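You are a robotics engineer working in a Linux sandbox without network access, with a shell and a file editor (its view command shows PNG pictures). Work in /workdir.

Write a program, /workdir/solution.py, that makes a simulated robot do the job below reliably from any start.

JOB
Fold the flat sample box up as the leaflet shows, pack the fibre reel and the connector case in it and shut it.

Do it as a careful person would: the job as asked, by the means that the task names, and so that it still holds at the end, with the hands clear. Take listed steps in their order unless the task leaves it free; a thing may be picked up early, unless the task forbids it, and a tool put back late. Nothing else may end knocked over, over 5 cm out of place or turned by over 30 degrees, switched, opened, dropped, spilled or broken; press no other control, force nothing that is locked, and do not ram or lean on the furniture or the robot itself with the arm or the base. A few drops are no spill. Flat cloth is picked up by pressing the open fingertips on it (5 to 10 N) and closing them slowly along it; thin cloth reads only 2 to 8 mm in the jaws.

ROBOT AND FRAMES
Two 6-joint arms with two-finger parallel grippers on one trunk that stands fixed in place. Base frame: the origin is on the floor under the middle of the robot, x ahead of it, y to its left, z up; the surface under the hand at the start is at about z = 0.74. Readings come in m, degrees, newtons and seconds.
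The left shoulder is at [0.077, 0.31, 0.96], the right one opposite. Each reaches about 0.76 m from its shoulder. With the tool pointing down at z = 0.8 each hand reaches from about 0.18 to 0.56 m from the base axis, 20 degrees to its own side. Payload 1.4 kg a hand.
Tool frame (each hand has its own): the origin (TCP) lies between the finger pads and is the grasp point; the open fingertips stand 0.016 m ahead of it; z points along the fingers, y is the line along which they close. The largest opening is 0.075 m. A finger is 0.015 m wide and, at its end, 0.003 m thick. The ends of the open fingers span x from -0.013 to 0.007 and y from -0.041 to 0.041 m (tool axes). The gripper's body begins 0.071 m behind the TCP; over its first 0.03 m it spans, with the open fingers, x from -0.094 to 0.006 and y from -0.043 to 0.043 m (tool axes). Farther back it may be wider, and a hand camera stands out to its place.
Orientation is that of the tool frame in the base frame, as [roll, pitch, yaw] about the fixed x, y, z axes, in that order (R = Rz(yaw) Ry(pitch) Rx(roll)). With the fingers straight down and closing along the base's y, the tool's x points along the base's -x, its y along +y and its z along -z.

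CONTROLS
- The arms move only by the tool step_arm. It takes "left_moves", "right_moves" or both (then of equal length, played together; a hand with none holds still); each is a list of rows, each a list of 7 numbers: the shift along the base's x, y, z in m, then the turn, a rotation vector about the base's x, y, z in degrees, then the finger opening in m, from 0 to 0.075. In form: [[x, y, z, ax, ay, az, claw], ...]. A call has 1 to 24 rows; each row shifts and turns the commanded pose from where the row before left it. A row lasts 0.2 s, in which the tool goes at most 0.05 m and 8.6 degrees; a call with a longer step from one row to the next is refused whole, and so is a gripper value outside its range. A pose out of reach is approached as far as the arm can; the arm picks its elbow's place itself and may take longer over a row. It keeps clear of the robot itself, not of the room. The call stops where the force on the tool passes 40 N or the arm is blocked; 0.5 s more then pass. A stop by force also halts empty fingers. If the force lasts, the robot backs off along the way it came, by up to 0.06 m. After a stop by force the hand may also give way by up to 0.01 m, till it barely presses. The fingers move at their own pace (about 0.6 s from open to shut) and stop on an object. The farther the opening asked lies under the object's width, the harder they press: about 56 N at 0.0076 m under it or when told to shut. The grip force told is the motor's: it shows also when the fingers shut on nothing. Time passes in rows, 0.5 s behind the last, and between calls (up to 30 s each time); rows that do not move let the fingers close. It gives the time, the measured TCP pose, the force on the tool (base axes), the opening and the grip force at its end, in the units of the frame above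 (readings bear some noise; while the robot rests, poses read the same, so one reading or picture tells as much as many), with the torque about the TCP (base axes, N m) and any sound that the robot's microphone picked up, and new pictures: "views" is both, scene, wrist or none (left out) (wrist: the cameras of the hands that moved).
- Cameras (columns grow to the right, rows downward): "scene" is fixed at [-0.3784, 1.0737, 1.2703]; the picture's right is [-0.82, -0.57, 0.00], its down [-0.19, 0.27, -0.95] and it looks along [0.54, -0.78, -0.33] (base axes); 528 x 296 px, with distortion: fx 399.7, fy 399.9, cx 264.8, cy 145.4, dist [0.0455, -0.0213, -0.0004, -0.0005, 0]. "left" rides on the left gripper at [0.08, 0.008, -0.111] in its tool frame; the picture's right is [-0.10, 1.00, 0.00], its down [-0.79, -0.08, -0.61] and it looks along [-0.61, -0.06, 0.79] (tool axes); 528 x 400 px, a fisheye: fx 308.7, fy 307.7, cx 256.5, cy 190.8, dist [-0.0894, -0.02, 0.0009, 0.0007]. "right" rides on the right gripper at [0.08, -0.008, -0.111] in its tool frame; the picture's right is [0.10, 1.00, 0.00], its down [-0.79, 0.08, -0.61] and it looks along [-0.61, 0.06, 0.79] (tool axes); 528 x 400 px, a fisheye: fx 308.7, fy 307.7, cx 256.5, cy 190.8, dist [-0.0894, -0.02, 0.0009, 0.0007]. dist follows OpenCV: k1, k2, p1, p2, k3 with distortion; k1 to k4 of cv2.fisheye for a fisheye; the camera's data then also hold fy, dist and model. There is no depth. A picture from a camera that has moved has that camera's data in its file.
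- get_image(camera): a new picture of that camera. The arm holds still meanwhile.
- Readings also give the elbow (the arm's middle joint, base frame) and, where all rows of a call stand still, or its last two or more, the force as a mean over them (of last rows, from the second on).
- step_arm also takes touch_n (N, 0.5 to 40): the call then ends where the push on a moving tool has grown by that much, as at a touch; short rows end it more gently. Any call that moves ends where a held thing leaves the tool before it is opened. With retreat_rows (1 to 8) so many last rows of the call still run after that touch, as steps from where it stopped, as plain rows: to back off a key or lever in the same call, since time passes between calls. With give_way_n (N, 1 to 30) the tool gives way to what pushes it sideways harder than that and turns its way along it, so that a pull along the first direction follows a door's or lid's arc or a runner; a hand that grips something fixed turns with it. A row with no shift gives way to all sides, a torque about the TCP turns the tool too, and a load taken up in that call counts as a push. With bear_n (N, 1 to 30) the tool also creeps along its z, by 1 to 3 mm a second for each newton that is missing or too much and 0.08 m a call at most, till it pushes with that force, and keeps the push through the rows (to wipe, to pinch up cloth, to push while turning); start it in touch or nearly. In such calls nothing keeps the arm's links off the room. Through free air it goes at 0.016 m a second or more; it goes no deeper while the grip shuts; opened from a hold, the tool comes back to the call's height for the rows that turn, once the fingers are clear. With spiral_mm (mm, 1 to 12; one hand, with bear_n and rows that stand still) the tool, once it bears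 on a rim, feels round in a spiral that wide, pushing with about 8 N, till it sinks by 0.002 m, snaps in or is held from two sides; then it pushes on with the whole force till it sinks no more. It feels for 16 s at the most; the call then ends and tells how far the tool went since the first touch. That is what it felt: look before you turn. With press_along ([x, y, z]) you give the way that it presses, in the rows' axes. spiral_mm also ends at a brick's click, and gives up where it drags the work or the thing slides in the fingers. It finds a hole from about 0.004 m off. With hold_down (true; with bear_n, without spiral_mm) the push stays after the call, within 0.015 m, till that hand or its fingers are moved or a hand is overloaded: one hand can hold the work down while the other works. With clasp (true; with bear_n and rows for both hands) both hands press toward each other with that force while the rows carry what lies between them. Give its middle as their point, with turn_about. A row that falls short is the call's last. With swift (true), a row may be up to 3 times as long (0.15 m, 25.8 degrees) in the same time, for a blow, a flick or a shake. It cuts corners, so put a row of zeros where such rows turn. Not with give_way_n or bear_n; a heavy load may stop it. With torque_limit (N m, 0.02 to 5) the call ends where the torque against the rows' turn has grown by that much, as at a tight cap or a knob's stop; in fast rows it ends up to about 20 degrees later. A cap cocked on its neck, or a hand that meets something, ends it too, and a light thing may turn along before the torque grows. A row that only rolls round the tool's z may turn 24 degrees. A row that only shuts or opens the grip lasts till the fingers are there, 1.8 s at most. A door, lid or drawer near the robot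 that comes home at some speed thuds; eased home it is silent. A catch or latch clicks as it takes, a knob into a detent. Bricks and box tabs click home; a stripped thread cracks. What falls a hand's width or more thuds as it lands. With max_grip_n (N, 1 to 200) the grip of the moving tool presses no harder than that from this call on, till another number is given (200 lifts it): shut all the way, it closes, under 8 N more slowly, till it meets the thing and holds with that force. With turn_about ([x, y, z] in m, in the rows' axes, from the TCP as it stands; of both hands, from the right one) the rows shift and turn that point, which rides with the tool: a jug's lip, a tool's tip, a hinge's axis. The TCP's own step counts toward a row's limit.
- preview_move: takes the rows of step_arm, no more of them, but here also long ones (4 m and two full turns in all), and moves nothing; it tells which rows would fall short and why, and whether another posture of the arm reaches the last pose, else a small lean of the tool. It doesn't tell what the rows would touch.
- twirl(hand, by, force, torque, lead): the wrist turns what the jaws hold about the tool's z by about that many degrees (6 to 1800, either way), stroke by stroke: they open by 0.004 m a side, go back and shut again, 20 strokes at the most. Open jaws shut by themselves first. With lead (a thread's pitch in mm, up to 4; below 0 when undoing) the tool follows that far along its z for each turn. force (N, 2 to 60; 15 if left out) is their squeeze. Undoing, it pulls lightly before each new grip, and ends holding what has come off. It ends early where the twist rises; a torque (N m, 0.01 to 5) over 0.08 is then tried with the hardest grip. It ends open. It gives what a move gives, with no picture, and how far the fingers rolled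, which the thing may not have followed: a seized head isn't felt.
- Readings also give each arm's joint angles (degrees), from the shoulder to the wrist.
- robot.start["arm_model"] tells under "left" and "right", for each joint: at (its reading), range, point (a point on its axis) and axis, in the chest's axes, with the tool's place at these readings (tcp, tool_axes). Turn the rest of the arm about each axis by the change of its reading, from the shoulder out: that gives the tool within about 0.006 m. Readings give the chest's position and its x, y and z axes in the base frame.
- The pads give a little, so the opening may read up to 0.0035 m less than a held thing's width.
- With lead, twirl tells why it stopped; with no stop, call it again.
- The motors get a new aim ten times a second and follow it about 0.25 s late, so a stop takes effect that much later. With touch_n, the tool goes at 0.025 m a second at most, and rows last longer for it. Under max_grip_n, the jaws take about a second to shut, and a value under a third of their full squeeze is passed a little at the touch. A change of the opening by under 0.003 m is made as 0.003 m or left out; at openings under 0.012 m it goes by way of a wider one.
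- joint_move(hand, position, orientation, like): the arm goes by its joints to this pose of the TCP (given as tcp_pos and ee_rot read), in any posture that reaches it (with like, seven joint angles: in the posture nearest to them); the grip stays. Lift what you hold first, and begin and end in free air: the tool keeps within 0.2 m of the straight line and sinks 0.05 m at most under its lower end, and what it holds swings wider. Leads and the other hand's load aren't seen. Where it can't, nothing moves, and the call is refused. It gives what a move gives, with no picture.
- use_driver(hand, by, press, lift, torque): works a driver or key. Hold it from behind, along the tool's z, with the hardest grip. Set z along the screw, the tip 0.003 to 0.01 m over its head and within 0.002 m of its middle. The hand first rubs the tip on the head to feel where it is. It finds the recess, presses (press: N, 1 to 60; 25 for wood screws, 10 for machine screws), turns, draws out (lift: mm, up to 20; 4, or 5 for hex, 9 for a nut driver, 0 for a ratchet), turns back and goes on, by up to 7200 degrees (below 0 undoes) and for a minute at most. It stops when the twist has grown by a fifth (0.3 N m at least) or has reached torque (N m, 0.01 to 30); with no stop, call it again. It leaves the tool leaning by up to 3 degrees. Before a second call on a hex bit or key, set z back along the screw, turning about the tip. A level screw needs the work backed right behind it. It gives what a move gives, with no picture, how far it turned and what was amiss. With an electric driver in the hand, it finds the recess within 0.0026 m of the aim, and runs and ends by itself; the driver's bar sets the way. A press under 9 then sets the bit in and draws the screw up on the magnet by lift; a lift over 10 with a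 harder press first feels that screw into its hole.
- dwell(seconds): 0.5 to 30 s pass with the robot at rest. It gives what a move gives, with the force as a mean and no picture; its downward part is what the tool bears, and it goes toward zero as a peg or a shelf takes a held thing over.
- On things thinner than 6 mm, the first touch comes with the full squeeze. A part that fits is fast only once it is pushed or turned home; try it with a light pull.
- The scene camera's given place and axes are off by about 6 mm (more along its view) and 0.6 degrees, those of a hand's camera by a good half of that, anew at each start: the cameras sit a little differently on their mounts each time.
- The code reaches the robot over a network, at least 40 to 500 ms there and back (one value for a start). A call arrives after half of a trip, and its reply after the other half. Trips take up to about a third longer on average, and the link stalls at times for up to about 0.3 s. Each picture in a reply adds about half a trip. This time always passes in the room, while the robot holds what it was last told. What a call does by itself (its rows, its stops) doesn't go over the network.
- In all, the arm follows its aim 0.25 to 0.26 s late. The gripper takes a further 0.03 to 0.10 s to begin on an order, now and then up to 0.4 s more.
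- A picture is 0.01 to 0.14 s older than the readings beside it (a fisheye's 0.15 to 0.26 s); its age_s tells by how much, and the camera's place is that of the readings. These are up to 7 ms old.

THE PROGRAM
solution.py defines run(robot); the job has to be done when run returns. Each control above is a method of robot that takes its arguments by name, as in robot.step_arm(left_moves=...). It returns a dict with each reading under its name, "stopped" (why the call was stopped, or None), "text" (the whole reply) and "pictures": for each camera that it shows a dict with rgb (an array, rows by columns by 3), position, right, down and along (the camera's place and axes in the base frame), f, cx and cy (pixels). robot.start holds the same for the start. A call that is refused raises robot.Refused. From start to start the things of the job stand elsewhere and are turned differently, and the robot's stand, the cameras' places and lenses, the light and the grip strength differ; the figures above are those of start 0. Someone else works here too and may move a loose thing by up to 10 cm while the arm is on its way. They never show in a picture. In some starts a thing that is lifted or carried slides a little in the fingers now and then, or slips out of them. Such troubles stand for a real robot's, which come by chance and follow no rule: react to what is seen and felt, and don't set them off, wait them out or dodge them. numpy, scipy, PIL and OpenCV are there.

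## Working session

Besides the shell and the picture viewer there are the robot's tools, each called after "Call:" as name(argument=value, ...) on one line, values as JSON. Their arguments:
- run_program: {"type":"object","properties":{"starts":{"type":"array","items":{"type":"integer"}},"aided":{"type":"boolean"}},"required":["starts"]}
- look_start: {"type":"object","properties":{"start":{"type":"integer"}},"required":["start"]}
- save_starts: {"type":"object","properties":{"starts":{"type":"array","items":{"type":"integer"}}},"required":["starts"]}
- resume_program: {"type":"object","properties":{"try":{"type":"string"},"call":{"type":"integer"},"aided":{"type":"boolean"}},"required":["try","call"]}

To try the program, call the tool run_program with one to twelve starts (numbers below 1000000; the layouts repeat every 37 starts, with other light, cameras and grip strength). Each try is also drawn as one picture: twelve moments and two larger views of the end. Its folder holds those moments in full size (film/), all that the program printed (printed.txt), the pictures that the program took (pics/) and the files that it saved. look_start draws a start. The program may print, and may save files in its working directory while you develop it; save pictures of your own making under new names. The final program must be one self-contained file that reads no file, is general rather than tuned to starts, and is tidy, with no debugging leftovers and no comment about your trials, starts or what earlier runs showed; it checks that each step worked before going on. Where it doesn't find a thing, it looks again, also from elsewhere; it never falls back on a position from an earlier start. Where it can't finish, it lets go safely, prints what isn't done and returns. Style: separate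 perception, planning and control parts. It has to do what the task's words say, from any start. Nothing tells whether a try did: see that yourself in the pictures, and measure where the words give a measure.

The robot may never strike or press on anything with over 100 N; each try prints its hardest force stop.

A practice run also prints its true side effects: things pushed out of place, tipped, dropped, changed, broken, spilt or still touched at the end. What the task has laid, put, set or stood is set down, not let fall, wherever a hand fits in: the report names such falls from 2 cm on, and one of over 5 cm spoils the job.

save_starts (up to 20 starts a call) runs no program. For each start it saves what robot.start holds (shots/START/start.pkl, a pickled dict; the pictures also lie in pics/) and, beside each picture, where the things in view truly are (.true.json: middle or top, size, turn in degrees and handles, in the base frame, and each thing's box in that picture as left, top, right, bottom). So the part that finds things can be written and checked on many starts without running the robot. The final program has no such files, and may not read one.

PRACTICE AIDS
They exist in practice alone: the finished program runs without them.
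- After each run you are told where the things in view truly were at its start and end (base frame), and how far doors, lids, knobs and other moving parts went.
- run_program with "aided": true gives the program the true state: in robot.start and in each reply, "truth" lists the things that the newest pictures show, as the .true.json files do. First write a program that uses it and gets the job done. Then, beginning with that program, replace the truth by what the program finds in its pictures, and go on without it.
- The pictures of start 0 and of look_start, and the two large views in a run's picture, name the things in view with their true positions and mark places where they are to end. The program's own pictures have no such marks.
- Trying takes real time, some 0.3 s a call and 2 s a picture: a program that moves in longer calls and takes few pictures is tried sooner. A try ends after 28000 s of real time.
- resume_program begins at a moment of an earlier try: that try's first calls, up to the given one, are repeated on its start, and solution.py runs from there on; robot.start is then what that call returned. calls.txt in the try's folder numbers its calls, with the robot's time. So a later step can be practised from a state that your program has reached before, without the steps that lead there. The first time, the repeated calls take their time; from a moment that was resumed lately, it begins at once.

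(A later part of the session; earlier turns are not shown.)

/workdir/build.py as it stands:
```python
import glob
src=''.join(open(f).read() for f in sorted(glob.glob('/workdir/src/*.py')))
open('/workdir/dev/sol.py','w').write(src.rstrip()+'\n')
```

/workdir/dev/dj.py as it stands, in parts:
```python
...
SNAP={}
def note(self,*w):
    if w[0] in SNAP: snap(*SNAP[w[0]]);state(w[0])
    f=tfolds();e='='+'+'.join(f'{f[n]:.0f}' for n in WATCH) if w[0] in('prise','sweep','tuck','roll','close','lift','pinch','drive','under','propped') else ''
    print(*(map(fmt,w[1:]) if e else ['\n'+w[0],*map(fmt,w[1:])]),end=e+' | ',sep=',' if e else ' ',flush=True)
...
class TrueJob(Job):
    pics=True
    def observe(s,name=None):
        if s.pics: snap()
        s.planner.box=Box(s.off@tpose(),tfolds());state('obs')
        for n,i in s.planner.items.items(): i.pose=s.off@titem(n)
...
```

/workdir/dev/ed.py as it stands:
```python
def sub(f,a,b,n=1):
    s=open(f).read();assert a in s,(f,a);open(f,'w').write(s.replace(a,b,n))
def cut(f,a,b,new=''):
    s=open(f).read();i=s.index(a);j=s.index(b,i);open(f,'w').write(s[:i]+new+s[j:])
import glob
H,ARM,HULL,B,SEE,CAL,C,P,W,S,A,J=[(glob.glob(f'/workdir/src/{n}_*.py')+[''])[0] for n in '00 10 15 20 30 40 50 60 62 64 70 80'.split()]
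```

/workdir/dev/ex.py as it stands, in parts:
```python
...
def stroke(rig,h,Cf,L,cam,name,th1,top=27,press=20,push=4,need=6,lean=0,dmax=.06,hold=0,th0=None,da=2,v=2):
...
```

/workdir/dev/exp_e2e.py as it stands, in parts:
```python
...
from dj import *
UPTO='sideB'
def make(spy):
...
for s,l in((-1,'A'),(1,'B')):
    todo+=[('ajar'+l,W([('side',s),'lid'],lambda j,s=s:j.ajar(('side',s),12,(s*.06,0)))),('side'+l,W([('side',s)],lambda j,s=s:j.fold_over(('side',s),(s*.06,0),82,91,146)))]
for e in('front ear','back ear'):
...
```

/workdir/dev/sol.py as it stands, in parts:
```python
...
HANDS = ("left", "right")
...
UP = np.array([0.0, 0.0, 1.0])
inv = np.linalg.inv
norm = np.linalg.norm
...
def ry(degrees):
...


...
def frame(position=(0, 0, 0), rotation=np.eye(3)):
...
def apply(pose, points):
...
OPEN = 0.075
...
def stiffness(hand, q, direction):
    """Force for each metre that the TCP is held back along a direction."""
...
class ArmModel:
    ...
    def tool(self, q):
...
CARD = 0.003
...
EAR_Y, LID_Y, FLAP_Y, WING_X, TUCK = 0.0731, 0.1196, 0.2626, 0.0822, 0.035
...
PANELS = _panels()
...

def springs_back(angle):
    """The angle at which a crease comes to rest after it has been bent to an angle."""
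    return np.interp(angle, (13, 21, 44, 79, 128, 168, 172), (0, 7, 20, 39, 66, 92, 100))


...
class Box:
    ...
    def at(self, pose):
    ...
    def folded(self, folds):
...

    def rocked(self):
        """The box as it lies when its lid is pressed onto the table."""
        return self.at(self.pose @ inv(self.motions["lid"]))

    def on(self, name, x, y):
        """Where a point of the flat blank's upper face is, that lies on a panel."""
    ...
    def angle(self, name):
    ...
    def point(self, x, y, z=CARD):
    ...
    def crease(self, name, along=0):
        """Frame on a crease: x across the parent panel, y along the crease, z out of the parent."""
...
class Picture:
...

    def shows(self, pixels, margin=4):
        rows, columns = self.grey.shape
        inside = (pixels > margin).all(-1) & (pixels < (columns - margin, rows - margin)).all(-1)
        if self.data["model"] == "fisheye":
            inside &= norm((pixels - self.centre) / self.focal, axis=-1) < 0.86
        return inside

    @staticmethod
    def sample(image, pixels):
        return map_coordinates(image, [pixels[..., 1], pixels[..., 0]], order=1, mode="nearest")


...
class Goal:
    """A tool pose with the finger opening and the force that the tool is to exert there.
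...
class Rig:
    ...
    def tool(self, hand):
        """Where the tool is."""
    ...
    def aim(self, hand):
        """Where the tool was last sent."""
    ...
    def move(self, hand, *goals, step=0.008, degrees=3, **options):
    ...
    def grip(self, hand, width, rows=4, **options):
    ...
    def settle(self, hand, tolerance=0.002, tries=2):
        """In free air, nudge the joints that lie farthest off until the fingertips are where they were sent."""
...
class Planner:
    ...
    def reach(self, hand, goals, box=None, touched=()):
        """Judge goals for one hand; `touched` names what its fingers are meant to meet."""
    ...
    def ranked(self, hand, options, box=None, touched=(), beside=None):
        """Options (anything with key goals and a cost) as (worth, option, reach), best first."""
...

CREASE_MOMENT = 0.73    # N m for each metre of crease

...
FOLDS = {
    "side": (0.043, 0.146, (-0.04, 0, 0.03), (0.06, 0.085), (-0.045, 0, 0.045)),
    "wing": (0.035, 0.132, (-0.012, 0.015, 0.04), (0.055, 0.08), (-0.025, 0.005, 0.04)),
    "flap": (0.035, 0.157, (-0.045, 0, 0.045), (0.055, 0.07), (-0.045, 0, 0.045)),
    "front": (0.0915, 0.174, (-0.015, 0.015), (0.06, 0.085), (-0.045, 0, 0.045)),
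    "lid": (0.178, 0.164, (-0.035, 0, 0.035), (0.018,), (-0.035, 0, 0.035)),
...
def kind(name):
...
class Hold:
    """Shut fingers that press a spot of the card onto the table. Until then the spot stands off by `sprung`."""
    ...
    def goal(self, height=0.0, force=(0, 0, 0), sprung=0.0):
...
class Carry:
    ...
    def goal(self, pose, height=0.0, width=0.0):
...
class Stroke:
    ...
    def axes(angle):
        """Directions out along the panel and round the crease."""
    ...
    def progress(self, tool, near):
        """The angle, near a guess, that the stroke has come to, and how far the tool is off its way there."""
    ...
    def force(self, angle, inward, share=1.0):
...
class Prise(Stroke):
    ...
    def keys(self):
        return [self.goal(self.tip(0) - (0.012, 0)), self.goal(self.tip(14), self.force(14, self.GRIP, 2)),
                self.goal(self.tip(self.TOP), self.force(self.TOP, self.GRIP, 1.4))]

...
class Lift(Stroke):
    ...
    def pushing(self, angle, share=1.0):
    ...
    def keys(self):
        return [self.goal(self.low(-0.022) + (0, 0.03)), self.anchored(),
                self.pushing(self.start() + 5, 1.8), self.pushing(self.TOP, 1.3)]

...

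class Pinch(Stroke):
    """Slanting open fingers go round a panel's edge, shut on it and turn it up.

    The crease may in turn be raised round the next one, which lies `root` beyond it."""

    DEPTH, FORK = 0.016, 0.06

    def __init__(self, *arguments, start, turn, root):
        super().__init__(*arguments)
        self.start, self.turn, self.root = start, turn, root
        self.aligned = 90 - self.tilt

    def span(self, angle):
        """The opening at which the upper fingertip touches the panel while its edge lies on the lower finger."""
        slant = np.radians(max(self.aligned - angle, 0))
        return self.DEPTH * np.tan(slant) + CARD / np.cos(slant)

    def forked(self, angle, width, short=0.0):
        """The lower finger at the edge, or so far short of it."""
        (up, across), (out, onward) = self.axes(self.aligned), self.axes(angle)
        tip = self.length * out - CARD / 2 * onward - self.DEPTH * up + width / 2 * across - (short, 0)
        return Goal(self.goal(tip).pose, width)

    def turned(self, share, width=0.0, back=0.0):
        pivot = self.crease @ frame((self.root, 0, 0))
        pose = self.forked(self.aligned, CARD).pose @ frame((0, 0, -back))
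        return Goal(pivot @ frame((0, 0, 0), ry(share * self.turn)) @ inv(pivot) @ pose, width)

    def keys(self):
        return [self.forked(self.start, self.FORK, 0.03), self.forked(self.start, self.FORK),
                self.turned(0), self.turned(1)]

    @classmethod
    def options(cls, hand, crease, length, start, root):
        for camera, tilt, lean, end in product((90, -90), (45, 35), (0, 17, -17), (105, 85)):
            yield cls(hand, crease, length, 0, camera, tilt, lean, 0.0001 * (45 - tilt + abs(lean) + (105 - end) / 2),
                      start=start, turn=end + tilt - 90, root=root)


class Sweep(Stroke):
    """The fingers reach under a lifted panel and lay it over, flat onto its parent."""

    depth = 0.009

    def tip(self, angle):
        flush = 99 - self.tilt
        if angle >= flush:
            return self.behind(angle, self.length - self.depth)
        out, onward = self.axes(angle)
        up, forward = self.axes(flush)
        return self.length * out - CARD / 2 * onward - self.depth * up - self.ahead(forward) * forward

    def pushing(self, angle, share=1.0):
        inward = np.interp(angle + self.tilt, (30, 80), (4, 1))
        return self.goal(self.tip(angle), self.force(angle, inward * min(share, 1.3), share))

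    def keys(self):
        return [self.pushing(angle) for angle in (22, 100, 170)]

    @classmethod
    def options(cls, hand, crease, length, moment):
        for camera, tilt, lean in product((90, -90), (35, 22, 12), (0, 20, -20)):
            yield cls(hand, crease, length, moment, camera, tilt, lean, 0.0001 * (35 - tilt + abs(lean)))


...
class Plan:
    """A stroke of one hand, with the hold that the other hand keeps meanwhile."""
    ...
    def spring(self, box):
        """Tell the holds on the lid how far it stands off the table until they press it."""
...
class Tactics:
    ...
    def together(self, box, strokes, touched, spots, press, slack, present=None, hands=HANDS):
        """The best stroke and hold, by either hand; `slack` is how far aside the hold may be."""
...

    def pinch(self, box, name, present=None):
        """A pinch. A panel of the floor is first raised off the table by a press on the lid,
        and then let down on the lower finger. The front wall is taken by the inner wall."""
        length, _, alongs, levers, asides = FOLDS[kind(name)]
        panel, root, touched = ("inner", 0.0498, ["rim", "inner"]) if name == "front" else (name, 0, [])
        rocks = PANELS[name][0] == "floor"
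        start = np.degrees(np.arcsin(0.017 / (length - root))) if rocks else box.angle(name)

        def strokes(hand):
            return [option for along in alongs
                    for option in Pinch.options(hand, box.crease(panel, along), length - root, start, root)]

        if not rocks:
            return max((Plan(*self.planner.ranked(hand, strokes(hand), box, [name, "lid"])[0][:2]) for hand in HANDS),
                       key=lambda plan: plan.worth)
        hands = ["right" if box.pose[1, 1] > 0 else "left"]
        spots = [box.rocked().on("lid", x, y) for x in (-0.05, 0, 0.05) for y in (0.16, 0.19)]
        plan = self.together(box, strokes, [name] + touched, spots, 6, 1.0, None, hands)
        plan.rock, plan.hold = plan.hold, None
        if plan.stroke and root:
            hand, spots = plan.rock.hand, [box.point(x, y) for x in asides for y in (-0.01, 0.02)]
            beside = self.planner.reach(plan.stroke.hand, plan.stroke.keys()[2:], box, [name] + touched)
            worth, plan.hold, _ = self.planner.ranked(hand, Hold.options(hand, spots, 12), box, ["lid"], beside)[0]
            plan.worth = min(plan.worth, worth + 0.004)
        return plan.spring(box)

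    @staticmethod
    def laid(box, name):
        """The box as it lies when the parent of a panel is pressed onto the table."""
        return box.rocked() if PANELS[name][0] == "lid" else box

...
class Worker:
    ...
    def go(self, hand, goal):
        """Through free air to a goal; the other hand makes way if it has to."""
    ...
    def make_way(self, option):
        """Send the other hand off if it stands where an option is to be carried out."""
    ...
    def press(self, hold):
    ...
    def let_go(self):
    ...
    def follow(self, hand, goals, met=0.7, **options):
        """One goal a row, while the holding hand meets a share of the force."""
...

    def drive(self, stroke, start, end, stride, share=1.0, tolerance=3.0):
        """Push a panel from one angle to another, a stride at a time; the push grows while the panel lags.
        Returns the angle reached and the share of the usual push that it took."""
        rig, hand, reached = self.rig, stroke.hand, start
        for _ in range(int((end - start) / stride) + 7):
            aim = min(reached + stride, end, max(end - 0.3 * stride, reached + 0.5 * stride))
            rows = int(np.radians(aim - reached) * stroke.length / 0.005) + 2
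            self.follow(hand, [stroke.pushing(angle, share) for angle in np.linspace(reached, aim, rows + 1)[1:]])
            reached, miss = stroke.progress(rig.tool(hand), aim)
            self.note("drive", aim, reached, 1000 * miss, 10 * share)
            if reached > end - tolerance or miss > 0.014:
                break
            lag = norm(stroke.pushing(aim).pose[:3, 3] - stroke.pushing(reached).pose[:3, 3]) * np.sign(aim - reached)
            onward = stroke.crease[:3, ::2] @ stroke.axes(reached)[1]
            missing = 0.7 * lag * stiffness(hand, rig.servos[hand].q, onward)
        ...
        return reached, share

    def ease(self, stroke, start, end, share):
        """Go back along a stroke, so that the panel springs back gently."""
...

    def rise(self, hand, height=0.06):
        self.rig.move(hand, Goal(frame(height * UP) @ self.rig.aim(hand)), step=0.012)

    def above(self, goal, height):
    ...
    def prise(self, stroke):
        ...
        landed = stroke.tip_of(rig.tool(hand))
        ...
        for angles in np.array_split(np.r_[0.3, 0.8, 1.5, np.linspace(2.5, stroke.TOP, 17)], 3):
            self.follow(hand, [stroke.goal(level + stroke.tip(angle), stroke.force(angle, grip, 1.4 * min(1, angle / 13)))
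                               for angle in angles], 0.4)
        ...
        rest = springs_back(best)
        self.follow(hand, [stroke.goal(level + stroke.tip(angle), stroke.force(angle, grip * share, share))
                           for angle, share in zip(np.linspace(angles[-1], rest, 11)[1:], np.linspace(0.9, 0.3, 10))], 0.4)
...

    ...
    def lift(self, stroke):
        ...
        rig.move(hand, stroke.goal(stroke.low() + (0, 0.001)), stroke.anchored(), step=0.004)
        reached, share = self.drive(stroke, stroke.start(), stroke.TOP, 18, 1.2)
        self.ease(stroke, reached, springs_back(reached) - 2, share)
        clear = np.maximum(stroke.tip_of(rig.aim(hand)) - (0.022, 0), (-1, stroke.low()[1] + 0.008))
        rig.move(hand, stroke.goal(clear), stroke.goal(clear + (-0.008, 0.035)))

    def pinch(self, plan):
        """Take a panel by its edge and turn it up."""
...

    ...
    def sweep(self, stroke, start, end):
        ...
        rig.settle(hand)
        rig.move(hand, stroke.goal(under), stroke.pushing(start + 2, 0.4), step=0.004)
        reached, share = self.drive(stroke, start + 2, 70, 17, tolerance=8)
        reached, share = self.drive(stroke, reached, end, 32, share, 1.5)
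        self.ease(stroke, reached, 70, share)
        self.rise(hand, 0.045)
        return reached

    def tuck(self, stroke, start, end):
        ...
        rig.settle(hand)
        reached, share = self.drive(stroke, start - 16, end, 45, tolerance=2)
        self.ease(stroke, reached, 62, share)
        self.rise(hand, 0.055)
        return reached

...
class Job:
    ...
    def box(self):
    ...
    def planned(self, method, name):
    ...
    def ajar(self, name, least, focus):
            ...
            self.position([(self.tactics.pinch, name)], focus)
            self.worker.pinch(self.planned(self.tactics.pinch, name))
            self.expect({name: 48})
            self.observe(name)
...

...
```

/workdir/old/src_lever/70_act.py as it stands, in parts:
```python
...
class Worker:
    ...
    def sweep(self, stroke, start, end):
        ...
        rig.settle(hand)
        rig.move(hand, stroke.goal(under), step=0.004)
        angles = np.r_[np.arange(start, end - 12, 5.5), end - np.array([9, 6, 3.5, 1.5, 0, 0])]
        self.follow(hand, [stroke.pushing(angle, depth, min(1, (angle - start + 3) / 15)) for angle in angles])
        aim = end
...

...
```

View /tmp/v.png

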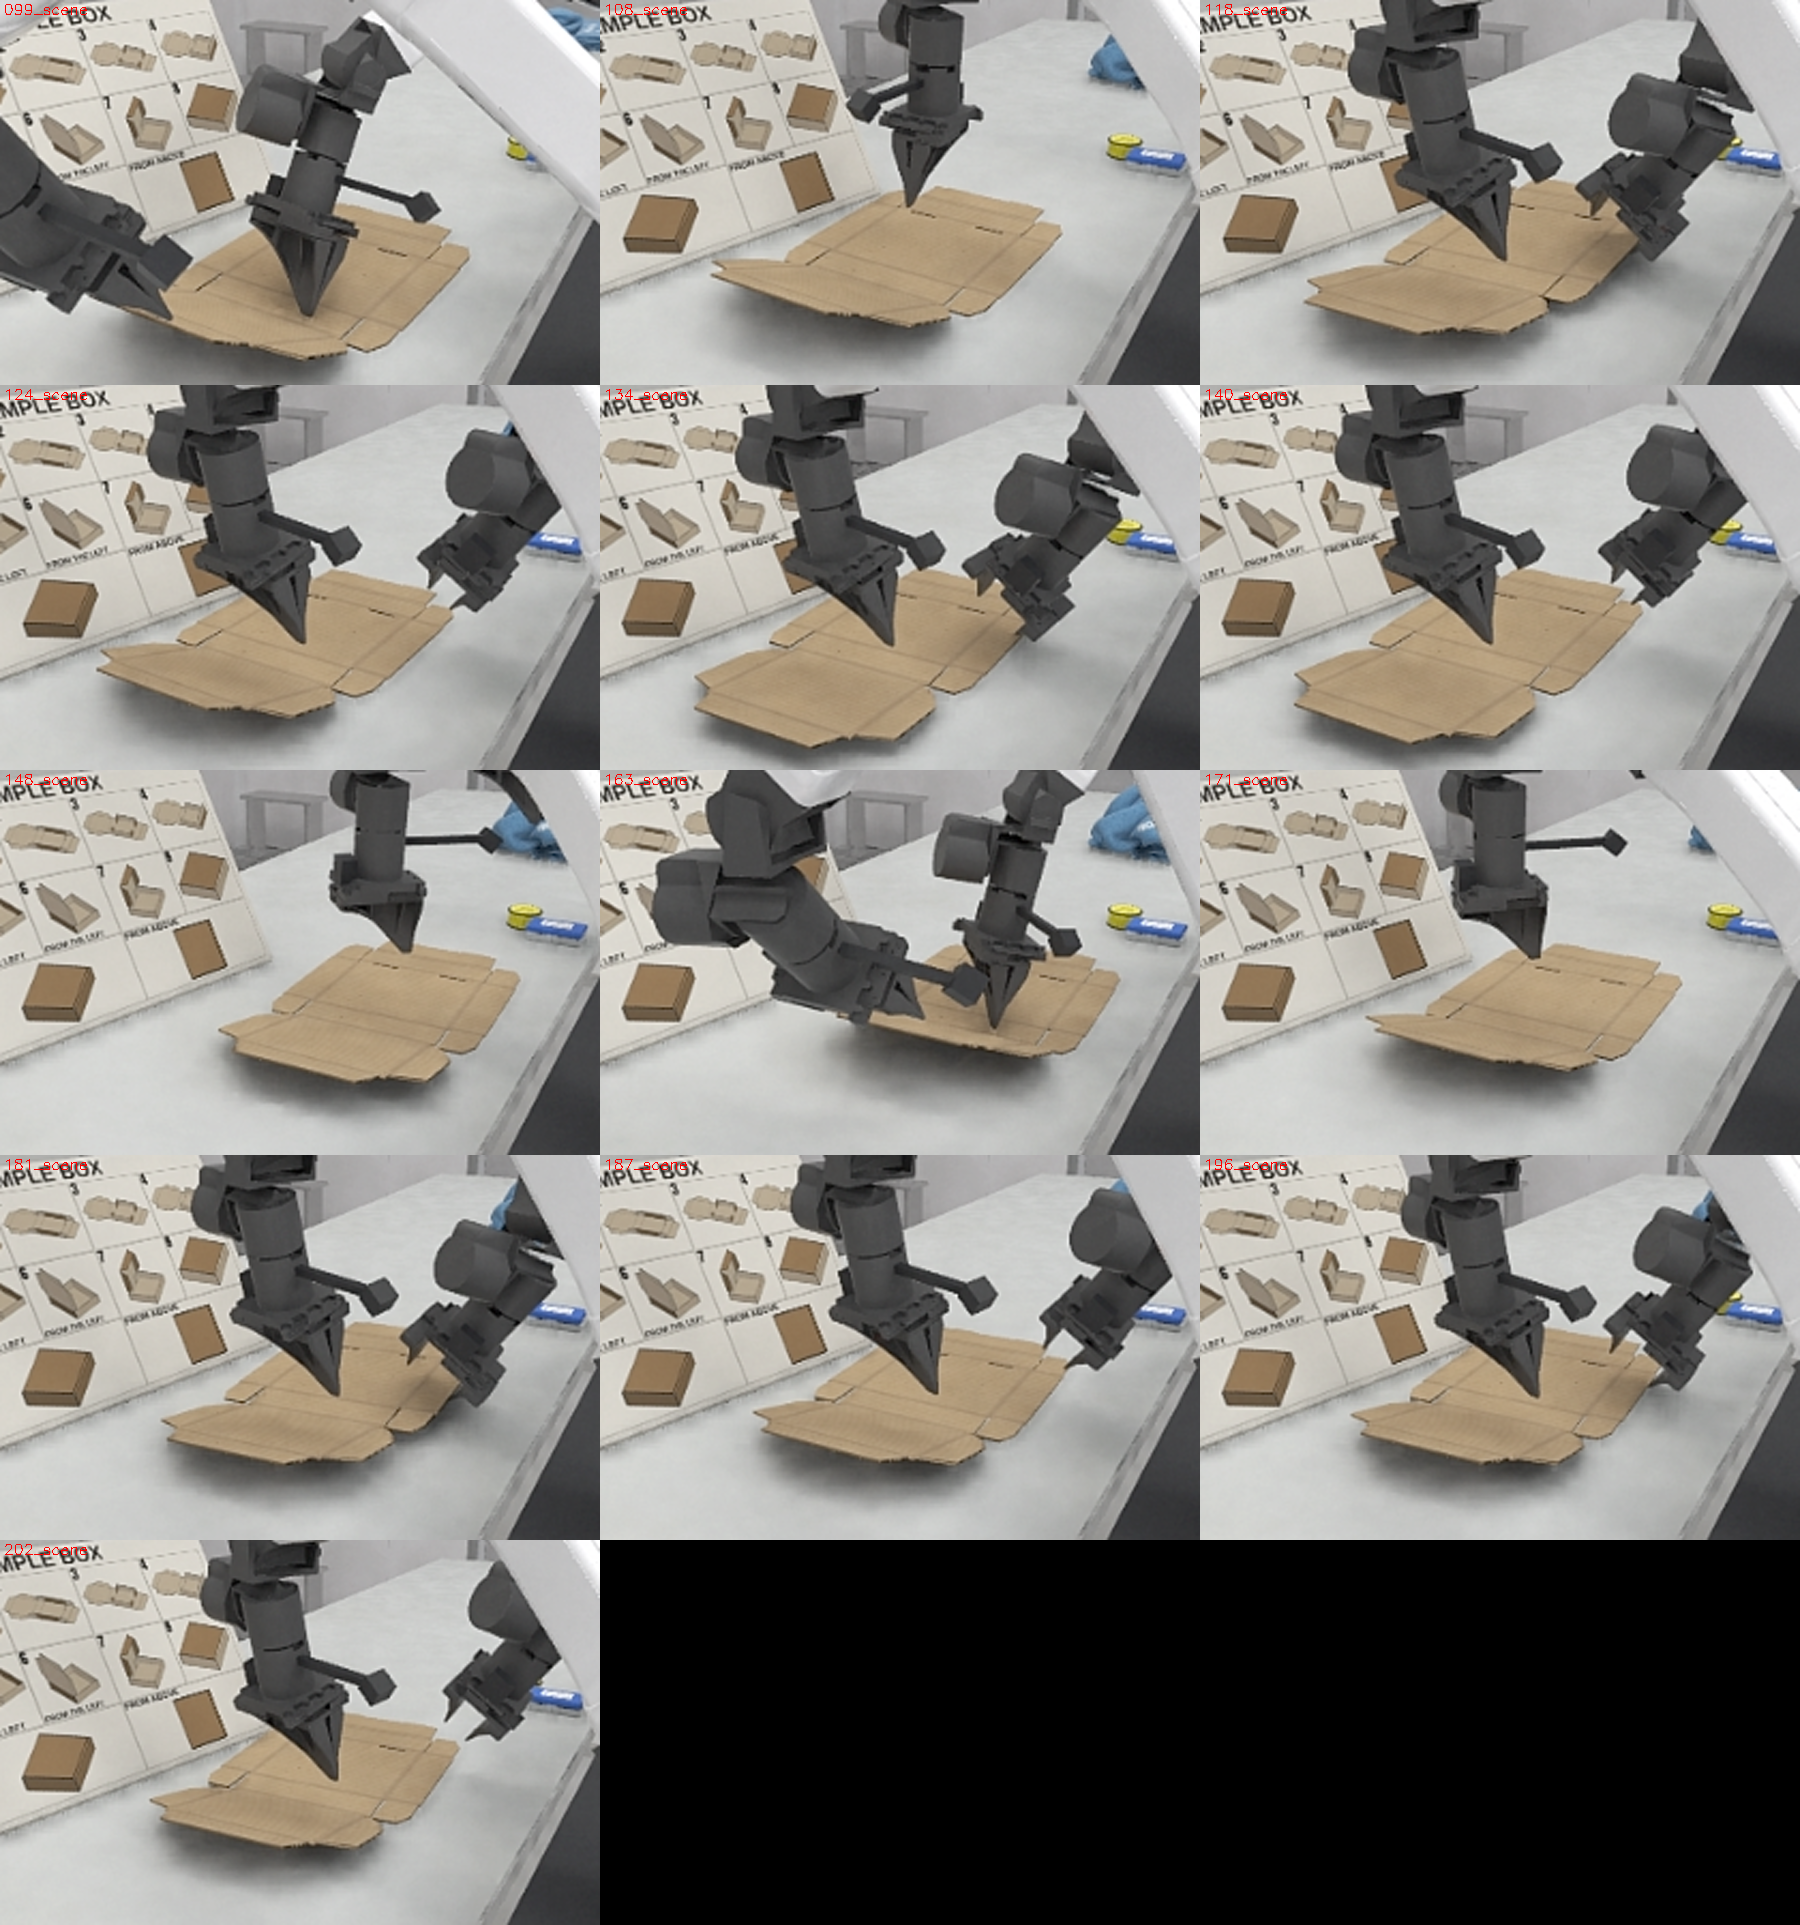

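```bash
cd /workdir
cat > /tmp/e.py <<'E'
import sys; sys.path.insert(0,'/workdir/dev')
from ed import *
cut(W,'class Pinch(Stroke):','class Sweep(Stroke):','''class Pinch(Stroke):
    """Slanting open fingers go round an edge that stands off the table, shut on it and turn its panel up.

    `rocking` is the motion by which the box has been tipped to get the edge off the table.
    The turn goes round the panel's crease, or round the next one, which lies `root` beyond it."""

    DEPTH = 0.017

    def __init__(self, *arguments, start, turn, root, rocking):
        super().__init__(*arguments)
        self.start, self.turn, self.root, self.rocking = start, turn, root, rocking
        self.aligned = 90 - self.tilt

    def forked(self, angle, below=0.0, above=0.0, short=0.0):
        """The lower finger at the edge and the upper fingertip on the panel, or with these gaps, or short of it."""
        (up, across), (out, onward) = self.axes(self.aligned), self.axes(angle)
        slant = np.radians(max(self.aligned - angle, 0))
        width = min(self.DEPTH * np.tan(slant) + CARD / np.cos(slant) + below + above, OPEN)
        tip = self.length * out - CARD / 2 * onward - self.DEPTH * up + (width / 2 - below) * across - (short, 0)
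        return Goal(self.rocking @ self.goal(tip).pose, width)

    def fork(self, short=0.0):
        return self.forked(self.start, 0.008, 0.028, short)

    def turned(self, share):
        pivot = self.crease @ frame((self.root, 0, 0))
        pose = inv(self.rocking) @ self.forked(self.aligned).pose
        return Goal(frame(0.002 * UP) @ pivot @ frame((0, 0, 0), ry(share * self.turn)) @ inv(pivot) @ pose, 0.0)

    def keys(self):
        return [self.fork(0.04), self.fork(), self.forked(self.aligned), self.turned(0), self.turned(1)]

    @classmethod
    def options(cls, hand, crease, length, **details):
        for camera, tilt, lean, end in product((90, -90), (45, 35), (0, 17, -17), (105, 85)):
            yield cls(hand, crease, length, 0, camera, tilt, lean, 0.0001 * (45 - tilt + abs(lean) + (105 - end) / 2),
                      turn=end + tilt - 90, **details)


''')
cut(S,'    def pinch(self, box','''    @staticmethod
    def laid''','''    def pinch(self, box, name, present=None):
        """A pinch. A panel of the floor is first raised off the table by a press on the lid.
        The front wall is taken by the inner wall, and the floor is held while it is turned up."""
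        length, _, alongs, levers, asides = FOLDS[kind(name)]
        panel, root, touched = ("inner", 0.0498, ["rim", "inner"]) if name == "front" else (name, 0, [])
        rocks = PANELS[name][0] == "floor"
        lying = box.sagged().rocked() if rocks else box

        def strokes(hand):
            return [option for along in alongs for option in Pinch.options(
                hand, box.crease(panel, along), length - root,
                start=box.angle(panel), root=root, rocking=lying.pose @ inv(box.pose))]

        if not rocks:
            return max((Plan(*self.planner.ranked(hand, strokes(hand), box, [name, "lid"])[0][:2]) for hand in HANDS),
                       key=lambda plan: plan.worth)
        hands = ["right" if box.pose[1, 1] > 0 else "left"]
        spots = [lying.on("lid", x, y) for x in (-0.04, 0, 0.04) for y in (0.16, 0.19)]
        plan = self.together(box, strokes, [name] + touched, spots, 6, 1.0, None, hands)
        plan.rock, plan.hold = plan.hold, None
        if plan.stroke and root:
            hand, spots = plan.rock.hand, [box.point(x, y) for x in asides for y in (-0.01, 0.02)]
            beside = self.planner.reach(plan.stroke.hand, plan.stroke.keys()[3:], box, [name] + touched)
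            worth, plan.hold, _ = self.planner.ranked(hand, Hold.options(hand, spots, 12), box, ["lid"], beside)[0]
            plan.worth = min(plan.worth, worth + 0.004)
        return plan.spring(box)

''')
sub(S,'return box.rocked() if PANELS','return box.sagged().rocked() if PANELS')
sub(B,'''    def rocked(self):''','''    def sagged(self):
        """The box with its creases as they yield to the floor's weight when that hangs from the lid."""
        return self.folded({"lid": 0.8 * self.angle("lid") - 3, "back": self.angle("back") - 2.5})

    def rocked(self):''')
sub(B,'''return self.at(self.pose @ inv(self.motions["lid"]))''','''hinge_shift = apply(self.motions["back"], (0, LID_Y, 0))[1] - LID_Y
        return self.at(self.pose @ frame((0, hinge_shift, 0)) @ inv(self.motions["lid"]))''')
cut(A,'    def pinch(self, plan):','    def note(self','''    def pinch(self, stroke, hold):
        """Take a panel by its edge and turn it up. While the jaws shut, the hand rises ahead of them."""
        rig, hand = self.rig, stroke.hand
        self.make_way(stroke)
        self.go(hand, self.above(stroke.fork(0.04), 0.04))
        rig.move(hand, stroke.fork(0.04), stroke.fork())
        rig.settle(hand)
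        self.note("under")
        rig.move(hand, stroke.forked(stroke.start, 0.002, 0.004), step=0.004, max_grip_n=25)
        self.note("propped")
        goals = [stroke.forked(angle) for angle in np.linspace(stroke.start, stroke.aligned, 9)]
        widths = [goal.width if goal.width > 0.013 else 0.0 for goal in goals]
        self.follow(hand, [Goal(goal.pose, width) for goal, width in zip(goals + 3 * goals[-1:], widths[:1] + widths + [0, 0])])
        thickness = rig.width(hand)
        self.note("pinch", 10000 * thickness)
        if thickness > 0.001:
            self.let_go()
            rig.move(hand, stroke.turned(0), step=0.005, degrees=2)
            if hold:
                self.press(hold)
            rig.move(hand, *[stroke.turned(share) for share in np.linspace(0, 1, 6)], degrees=4)
            self.note("pinch", 10000 * rig.width(hand))
            rig.move(hand, *[stroke.turned(share) for share in np.linspace(1, 0.3, 5)], degrees=5)
        rig.grip(hand, 0.03)
        rig.move(hand, Goal(rig.aim(hand) @ frame((0, 0, -0.04))), step=0.012)

''')
sub(J,'''            self.worker.pinch(self.planned(self.tactics.pinch, name))
''','''            plan = self.planned(self.tactics.pinch, name)
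            self.worker.let_go()
            if plan.rock:
                level = self.box
                self.worker.press(plan.rock)
                self.planner.box = level.sagged()
                self.observe("lid", rocked=True)
                plan.stroke.rocking = self.box.rocked().pose @ inv(level.pose)
            self.worker.pinch(plan.stroke, plan.hold)
''')
sub('dev/dj.py','def observe(s,name=None):','def observe(s,name=None,rocked=False):')
E
python3 /tmp/e.py && python3 build.py && cd dev && python3 study2.py | head -5
```

```text
prise lid 11 stay [0.43 0.07] -3 12:l(-90,-1,0) 9:l(-90,35,0) 0.4s
pinch ('side', -1) 8 ('Drag', 'l') [0.47  0.157] -3 15:r(-90,35,17) 5.9s
sweep ('side', -1) 19 stay [0.47  0.157] -3 17:r(-90,35,20) 1.0s
pinch ('side', 1) 9 ('Carry', 'l') [0.338 0.062] -45 17:r(90,45,17) 3.9s
sweep ('side', 1) 19 stay [0.338 0.062] -45 17:r(90,35,20) 0.6sTraceback (most recent call last):
  File "/workdir/dev/study2.py", line 23, in <module>
    dry(Box(on_table(.43,.07,-.05)),Room(.19,.5,on_table(.619,.13,np.radians(-8))))
    ~~~^^^^^^^^^^^^^^^^^^^^^^^^^^^^^^^^^^^^^^^^^^^^^^^^^^^^^^^^^^^^^^^^^^^^^^^^^^^^
  File "/workdir/dev/study2.py", line 20, in dry
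    print(steps[0][0].__name__,steps[0][1],f'{w*1000:.0f}',(type(m).__name__,m.hand[0]) if m else 'stay',P.box.pose[:2,3],round(np.degrees(heading(P.box.pose))),*[desc(a(P.box,n)) for a,n in steps],f'{time.time()-t:.1f}s',flush=True)
    ~~~~~^^^^^^^^^^^^^^^^^^^^^^^^^^^^^^^^^^^^^^^^^^^^^^^^^^^^^^^^^^^^^^^^^^^^^^^^^^^^^^^^^^^^^^^^^^^^^^^^^^^^^^^^^^^^^^^^^^^^^^^^^^^^^^^^^^^^^^^^^^^^^^^^^^^^^^^^^^^^^^^^^^^^^^^^^^^^^^^^^^^^^^^^^^^^^^^^^^^^^^^^^^^^^^^^^^^^^^^^^^^^^^^^
BrokenPipeError: [Errno 32] Broken pipe
Exception ignored on flushing sys.stdout:
BrokenPipeError: [Errno 32] Broken pipe
```

Call:
resume_program(try="053_start1", call=74, aided=true)

```text
start 1: the program ran to its end; ended at 394 s after 109 calls; force stops 0; side effects: sample box is still touched; sample box right side is still touched; picture: runs/055_start1/film.png
truly, at the start (base frame, m): flat sample box middle [0.434, 0.067, 0.741], turned -3.0 degrees; fibre reel middle [0.481, -0.137, 0.753], turned -35.0 degrees; flat sample box inside top [0.435, 0.068, 0.743], turned -3.0 degrees; connector case middle [0.465, -0.249, 0.752], turned 51.0 degrees; flat sample box left side middle [0.326, 0.072, 0.741], turned to 0.0 degrees (shut 90.0, open 0.0); flat sample box left back ear middle [0.332, 0.17, 0.741], turned to 0.0 degrees (shut 90.0, open 0.0); flat sample box back wall middle [0.44, 0.165, 0.741], turned to -0.0 degrees (shut 90.0, open 0.0); flat sample box left front ear middle [0.321, -0.028, 0.741], turned to -0.0 degrees (shut 90.0, open 0.0); flat sample box left lid wing middle [0.347, 0.266, 0.741], turned to 0.0 degrees (shut 90.0, open 0.0); flat sample box front wall middle [0.429, -0.032, 0.741], turned to -0.0 degrees (shut 90.0, open 0.0); flat sample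 box lid middle [0.445, 0.258, 0.741], turned to 0.0 degrees (shut 90.0, open 0.0); flat sample box wall top middle [0.428, -0.056, 0.741], turned to -0.0 degrees (shut 90.0, open 0.0); flat sample box inner wall middle [0.427, -0.081, 0.741], turned to 0.0 degrees (shut 90.0, open 0.0); flat sample box right side middle [0.542, 0.061, 0.741], turned to 0.0 degrees (shut 90.0, open 0.0); flat sample box right back ear middle [0.547, 0.158, 0.741], turned to 0.0 degrees (shut 90.0, open 0.0); flat sample box lid flap middle [0.449, 0.346, 0.741], turned to 0.0 degrees (shut 90.0, open 0.0)
truly, at the end (base frame, m): flat sample box middle [0.353, 0.063, 0.741], turned -46.0 degrees; fibre reel middle [0.34, -0.428, 0.753], turned 0.0 degrees; flat sample box inside top [0.354, 0.065, 0.743], turned -46.0 degrees; connector case middle [0.282, -0.385, 0.752], turned 0.0 degrees; flat sample box right side middle [0.415, 0.0, 0.763], turned to 85.0 degrees (shut 90.0, open 0.0); flat sample box back wall middle [0.423, 0.132, 0.741], turned to 0.0 degrees (shut 90.0, open 0.0); flat sample box right front ear middle [0.344, -0.07, 0.763], turned to -1.1 degrees (shut 90.0, open 0.0); flat sample box right back ear middle [0.485, 0.068, 0.763], turned to -1.1 degrees (shut 90.0, open 0.0); flat sample box front wall middle [0.283, -0.005, 0.742], turned to 0.0 degrees (shut 90.0, open 0.0); flat sample box left side middle [0.286, 0.132, 0.761], turned to 63.5 degrees (shut 90.0, open 0.0); flat sample box left back ear middle [0.356, 0.2, 0.761], turned to 0.0 degrees (shut 90.0, open 0.0); flat sample box wall top middle [0.265, -0.023, 0.742], turned to 0.0 degrees (shut 90.0, open 0.0); flat sample box lid middle [0.487, 0.194, 0.766], turned to 19.9 degrees (shut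 90.0, open 0.0); flat sample box inner wall middle [0.248, -0.04, 0.742], turned to -0.0 degrees (shut 90.0, open 0.0); flat sample box right lid wing middle [0.557, 0.126, 0.767], turned to 0.0 degrees (shut 90.0, open 0.0); flat sample box left lid wing middle [0.42, 0.266, 0.767], turned to 0.1 degrees (shut 90.0, open 0.0)
truly, parts that move: flat sample box left side turns from 90 (shut) to 0 (open) degrees: 0 at the start, 0 to 122.3 on the way, 63.5 at the end; flat sample box left back ear turns from 90 (shut) to 0 (open) degrees: 0 at the start, 0 to 0 on the way, 0 at the end; flat sample box back wall turns from 90 (shut) to 0 (open) degrees: -0 at the start, -3.2 to 0.4 on the way, 0 at the end; flat sample box left front ear turns from 90 (shut) to 0 (open) degrees: -0 at the start, -0.1 to -0 on the way, -0.1 at the end; flat sample box left lid wing turns from 90 (shut) to 0 (open) degrees: 0 at the start, 0 to 0.1 on the way, 0.1 at the end; flat sample box front wall turns from 90 (shut) to 0 (open) degrees: -0 at the start, -0 to 1.4 on the way, 0 at the end; flat sample box lid turns from 90 (shut) to 0 (open) degrees: 0 at the start, 0 to 26 on the way, 19.9 at the end; flat sample box wall top turns from 90 (shut) to 0 (open) degrees: -0 at the start, -0 to -0 on the way, 0 at the end
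2 -0.6] None | 65,70,0,10=68 | 102,93,4,10=91 | 125,101,18,16=103 | 
[110] obs fr=1 lid=20 flap=1 sL=55 sR=1 beR=1 [0.461 0.012] -1.7 tilt 0 
plan ('side', -1) 19 Sweep:r(-90,35,0)@[ 0.36 -0.02] Hold:l@[0.42 0.06]z[-0.2 -0.6] None | 65,71,1,10=69 | 103,96,4,10=95 | 128,113,15,16=114 | 
[119] obs fr=1 lid=20 flap=1 sL=59 sR=1 beR=1 [0.461 0.011] -1.8 tilt 0 
plan ('side', -1) 19 Sweep:r(-90,35,0)@[ 0.36 -0.02] Hold:l@[0.42 0.06]z[-0.2 -0.6] None | 70,77,2,10=76 | 109,102,5,10=101 | 134,122,17,16=122 | 
[130] obs fr=1 lid=20 flap=1 sL=64 sR=1 beR=1 [0.461 0.01 ] -1.7 tilt 0 
CK sideA call 130

position 10 Carry:l->[0.34 0.06],-45 | 
[141] obs fr=1 lid=21 flap=1 sL=64 sR=1 beR=1 [0.353 0.061] -45.0 tilt 0 
plan ('side', 1) 16 Pinch:r(90,35,17)@[ 0.37 -0.02] None Hold:l@[0.42 0.21]z[-0.1 -0.2] | 
[145] obs fr=1 bk=-2 lid=16 flap=1 sL=64 sR=1 beR=1 [0.353 0.061] -45.0 tilt 15 =1+16 | 
[151] propped fr=1 bk=-2 lid=16 flap=1 sL=64 sR=1 feR=1 beR=1 [0.353 0.061] -45.0 tilt 15 =1+16 | 23=54+18 | 23=102+19 | 
[160] obs lid=20 flap=1 sL=64 sR=52 feR=1 beR=1 [0.353 0.064] -45.4 tilt 0 
CK ajarB call 160

position 19 None | 
plan ('side', 1) 17 Sweep:r(90,35,20)@[ 0.37 -0.02] Hold:l@[0.39 0.08]z[ 0.1 -0.1] None | 65,66,1,10=68 | 98,85,2,10=87 | 117,104,4,15=106 | 136,131,6,21=132 | 146,138,6,24=136 | 146,140,6,30=138 | 146,142,6,30=139 | 146,143,6,30=141 | 146,144,6,30=141 | 146,144,6,30=141 | 
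[178] obs lid=20 flap=1 sL=64 sR=82 feR=-1 beR=-1 [0.353 0.063] -45.5 tilt 0 
plan ('side', 1) 18 Sweep:r(90,35,20)@[ 0.37 -0.02] Hold:l@[0.39 0.08]z[ 0.1 -0.1] None | Traceback (most recent call last):
  File "/workdir/dev/sol.py", line 1719, in drive
    self.follow(hand, [stroke.pushing(angle, share) for angle in np.linspace(reached, aim, rows + 1)[1:]])
    ~~~~~~~~~~~^^^^^^^^^^^^^^^^^^^^^^^^^^^^^^^^^^^^^^^^^^^^^^^^^^^^^^^^^^^^^^^^^^^^^^^^^^^^^^^^^^^^^^^^^^^
  File "/workdir/dev/sol.py", line 1709, in follow
    return self.rig.play({name: [(self.rig.joints(name, goal.pose), goal.width, goal.wrench) for goal in track]
           ~~~~~~~~~~~~~^^^^^^^^^^^^^^^^^^^^^^^^^^^^^^^^^^^^^^^^^^^^^^^^^^^^^^^^^^^^^^^^^^^^^^^^^^^^^^^^^^^^^^^
                          for name, track in tracks.items()}, **options)
                          ^^^^^^^^^^^^^^^^^^^^^^^^^^^^^^^^^^^^^^^^^^^^^^
  File "/workdir/dev/sol.py", line 785, in play
    for first in range(0, count, -(-count // calls)):
                                   ~~~~~~~^^~~~~~~
ZeroDivisionError: integer division or modulo by zero
```

```bash
cd /workdir; head -12 runs/055_start1/printed.txt | cut -c1-400; cat src/10_arm.py | sed -n 45,115p
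```

```text
resumed 053_start1/ck_lid.pkl

position 13 Drag:l@[0.42 0.12]z[ 0. -0.] | 
[81] obs lid=23 flap=2 [0.461 0.012] -2.2 tilt 0 
plan ('side', -1) 16 Pinch:r(-90,35,17)@[ 0.36 -0.02] None Hold:l@[0.41 0.18]z[-0.1 -0.2] | 
[84] obs bk=-2 lid=16 flap=1 [0.461 0.011] -2.2 tilt 14 =0+16 | 
[90] propped bk=-2 lid=14 flap=1 [0.461 0.011] -2.2 tilt 12 =0+14 | 23=54+15 | 23=102+18 | 
[99] obs fr=1 bk=-1 lid=20 flap=1 sL=52 beR=1 [0.461 0.013] -1.8 tilt 0 
CK ajarA call 99

position 17 None | 
plan ('side', -1) 15 Sweep:r(-90,35,0)@[ 0.36 -0.02] Hold:l@[0.42 0.06]z[-0.2 -0.6] None | 65,70,0,10=68 | 102,93,4,10=91 | 125,101,18,16=103 | 
    """Joint angles for a tool pose, or None if it is too far away."""
    pose = sided(hand, pose)
    x, _, z, tcp = pose[:3].T
    wrist = tcp - 0.044 * x - 0.1663 * z - (0.06, 0.3, 0.96)
    azimuth = np.arctan2(wrist[1], wrist[0])
    out = np.array([np.cos(azimuth), np.sin(azimuth), 0])
    pitch = np.arctan2(z @ out, z[2]) % (2 * np.pi)
    reach, height = wrist @ out - 0.02 - 0.074 * np.sin(pitch), wrist[2] - 0.074 * np.cos(pitch)
    upper, fore = 0.264, np.hypot(0.06, 0.245)
    cosine = (reach ** 2 + height ** 2 - upper ** 2 - fore ** 2) / (2 * upper * fore)
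    if abs(cosine) > 1:
        return None
    bend = np.arccos(cosine)
    shoulder = np.arctan2(reach, height) - np.arctan2(fore * np.sin(bend), upper + fore * cosine)
    elbow = bend + np.arctan2(0.06, 0.245)
    swing = np.arccos(np.clip(z[0] * out[1] - z[1] * out[0], -1, 1))
    q = np.array([-azimuth, shoulder, elbow, pitch - shoulder - elbow, swing, 0.0])
    q[5] = -heading(forward("left", q).T[:3, :3] @ pose[:3, :3])
    return q


def friction_band(q):
    """How far each motor's aim leads its joint in a slow move; the shoulder's grows with its load."""
    lever = np.array([0.264, 0.139, 0.08]) @ np.sin(np.cumsum(q[1:4]) - (0, 0.24, 0))
    return np.radians([0.4, 0.53 + 3.4 * lever, 0.84, 0.74, 0.77, 0.78])


def strain_for(hand, q, wrench):
    """How far the motors' aims must lead for a wrench, and the share of it that they may give:
    a command that lies too far from the arm makes the robot take it as blocked."""
    motion = jacobian(hand, q)
    strain = motion.T @ wrench / JOINT_STIFFNESS
    share = 1 / max(1, norm(motion[:3] @ strain) / 0.104, np.degrees(abs(strain[:3]).max()) / 4.4)
    return share * strain, share


def stiffness(hand, q, direction):
    """Force for each metre that the TCP is held back along a direction."""
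    motion = jacobian(hand, q)[:3]
    return direction @ inv(motion / JOINT_STIFFNESS @ motion.T + 0.0003 * np.eye(3)) @ direction


def joint_room(q):
    """Least distance of any joint from its end, in degrees; negative if out of reach."""
    if q is None:
        return -90.0
    stretch = (q[2] - np.radians(22)) / 2.4
    return np.degrees(min((q - JOINT_RANGES[:, 0]).min(), (JOINT_RANGES[:, 1] - q).min(), stretch))


class ArmModel:
    """Where the tool truly is for given motor angles: a shifted base and joint zeros."""

    SPREAD = np.r_[0.012, 0.008, 0.006, 0.005, 0.008, 0.002, np.radians([0.4, 0.5, 0.5, 2.5, 2, 2.5])]

    def __init__(self, hand, errors=np.zeros(12)):
        self.hand, self.errors = hand, errors
        foot = sided(hand, frame(JOINT_POINTS[0]))
        self.base = foot @ from_vector(errors[:6]) @ inv(foot)

    def tool(self, q):
        return self.base @ forward(self.hand, q + self.errors[6:])

    def joints(self, pose):
        q = inverse(self.hand, inv(self.base) @ pose)
        return None if q is None else q - self.errors[6:]

    def hull(self, q, width):
        return carried(self.base, hull(self.hand, q + self.errors[6:], width))
```

```bash
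cd /workdir
cat > /tmp/e.py <<'E'
import sys; sys.path.insert(0,'/workdir/dev')
from ed import *
sub(W,'CREASE_MOMENT = 0.73 ','CREASE_MOMENT = 1.25 ')
sub(W,'self.force(14, self.GRIP, 2)','self.force(14, self.GRIP, 1.2)')
sub(W,'self.force(self.TOP, self.GRIP, 1.4)','self.force(self.TOP, self.GRIP, 0.82)')
sub(A,'1.4 * min(1, angle / 13)','0.82 * min(1, angle / 13)')
sub(A,'stroke.force(angle, grip * share, share))','stroke.force(angle, grip * share, 0.6 * share))')
sub(W,'self.pushing(self.start() + 5, 1.8), self.pushing(self.TOP, 1.3)','self.pushing(self.start() + 5), self.pushing(self.TOP)')
sub(W,'''        inward = np.interp(angle + self.tilt, (30, 80), (4, 1))
        return self.goal(self.tip(angle), self.force(angle, inward * min(share, 1.3), share))

    def keys(self):
        return [self.pushing(angle) for angle in (22, 100, 170)]''','''        """The push goes along the fingers, in which they are stiff, as far as friction allows."""
        slant = np.tan(np.radians(np.clip(180 - self.tilt - angle, -12, 22)))
        share *= self.length / (self.length - self.depth)
        return self.goal(self.tip(angle), self.force(angle, slant * share * self.moment / self.length, share))

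    def keys(self):
        return [self.pushing(45, 0), self.pushing(105), self.pushing(165)]''')
sub(W,'product((90, -90), (35, 22, 12), (0, 20, -20)):\n            yield cls(hand, crease, length, moment, camera, tilt, lean, 0.0001 * (35 - tilt + abs(lean)))',
      'product((90, -90), (35, 22), (0, 18, -18)):\n            yield cls(hand, crease, length, moment, camera, tilt, lean, 0.0002 * (35 - tilt + abs(lean)))')
sub(B,'''def springs_back(angle):
    """The angle at which a crease comes to rest after it has been bent to an angle."""
    return np.interp(angle, (13, 21, 44, 79, 128, 168, 172), (0, 7, 20, 39, 66, 92, 100))
''','''BENT, RESTING = (13, 21, 44, 79, 103, 128, 145, 168, 173), (0, 7, 20, 39, 52, 67, 82, 94, 101)


def springs_back(angle):
    """The angle at which a crease comes to rest after it has been bent to an angle."""
    return np.interp(angle, BENT, RESTING)


def crease_strain(angle, rest):
    """The share of its full moment with which a crease resists at an angle."""
    return np.clip((angle - rest) / (np.interp(rest, RESTING, BENT) - max(rest, 0)), 0, 1)
''')
cut(A,'    def drive(self','    def rise(self','''    def drive(self, stroke, rest, start, end, stride, tolerance=2.5):
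        """Push a panel that rests at one angle to another, a stride at a time; the push grows while the panel
        lags. Then let it spring back gently. Returns the angle that it reached."""
        rig, hand, reached, share = self.rig, stroke.hand, start, 1.0
        for _ in range(int((end - start) / stride) + 4):
            aim = min(reached + stride, end)
            rows = int(np.radians(aim - reached) * stroke.length / 0.005) + 2
            self.follow(hand, [stroke.pushing(angle, share * crease_strain(angle, rest))
                               for angle in np.linspace(reached, aim, rows + 1)[1:]])
            reached, miss = stroke.progress(rig.tool(hand), aim)
            self.note("drive", aim, reached, 1000 * miss, 10 * share)
            if reached > end - tolerance or miss > 0.016:
                break
            lag = norm(stroke.pushing(aim).pose[:3, 3] - stroke.pushing(reached).pose[:3, 3]) * np.sign(aim - reached)
            onward = stroke.crease[:3, ::2] @ stroke.axes(reached)[1]
            missing = 0.7 * lag * stiffness(hand, rig.servos[hand].q, onward)
            share = np.clip(share + np.clip(missing / stroke.moment * stroke.length, -0.3, 0.35), 0.3, 1.9)
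        rest = max(rest, springs_back(reached))
        back = rest - 0.008 / np.radians(stroke.length)
        rows = int(np.radians(reached - back) * stroke.length / 0.007) + 3
        self.follow(hand, [stroke.pushing(angle, min(share, 1) * crease_strain(angle, rest))
                           for angle in np.linspace(reached, back, rows + 1)[1:]])
        return reached

''')
sub(A,'''        reached, share = self.drive(stroke, stroke.start(), stroke.TOP, 18, 1.2)
        self.ease(stroke, reached, springs_back(reached) - 2, share)
''','''        self.drive(stroke, 0, stroke.start(), stroke.TOP, 20)
''')
sub(A,'''        rig.move(hand, stroke.goal(under), stroke.pushing(start + 2, 0.4), step=0.004)
        reached, share = self.drive(stroke, start + 2, 70, 17, tolerance=8)
        reached, share = self.drive(stroke, reached, end, 32, share, 1.5)
        self.ease(stroke, reached, 70, share)
        self.rise(hand, 0.045)
        return reached''','''        rig.move(hand, stroke.goal(under), step=0.004)
        self.drive(stroke, start, start - 3, end, 26)
        self.rise(hand, 0.045)''')
sub(A,'''        reached, share = self.drive(stroke, start - 16, end, 45, tolerance=2)
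        self.ease(stroke, reached, 62, share)
        self.rise(hand, 0.055)
        return reached''','''        self.drive(stroke, start, start - 16, end, 45)
        self.rise(hand, 0.055)''')
sub('dev/exp_e2e.py','82,91,146','79,91,145')
sub('dev/exp_e2e.py',"UPTO='sideB'","UPTO='bear-1'")
E
python3 /tmp/e.py && python3 build.py; cp dev/exp_e2e.py solution.py
```

```text
(no output)
```

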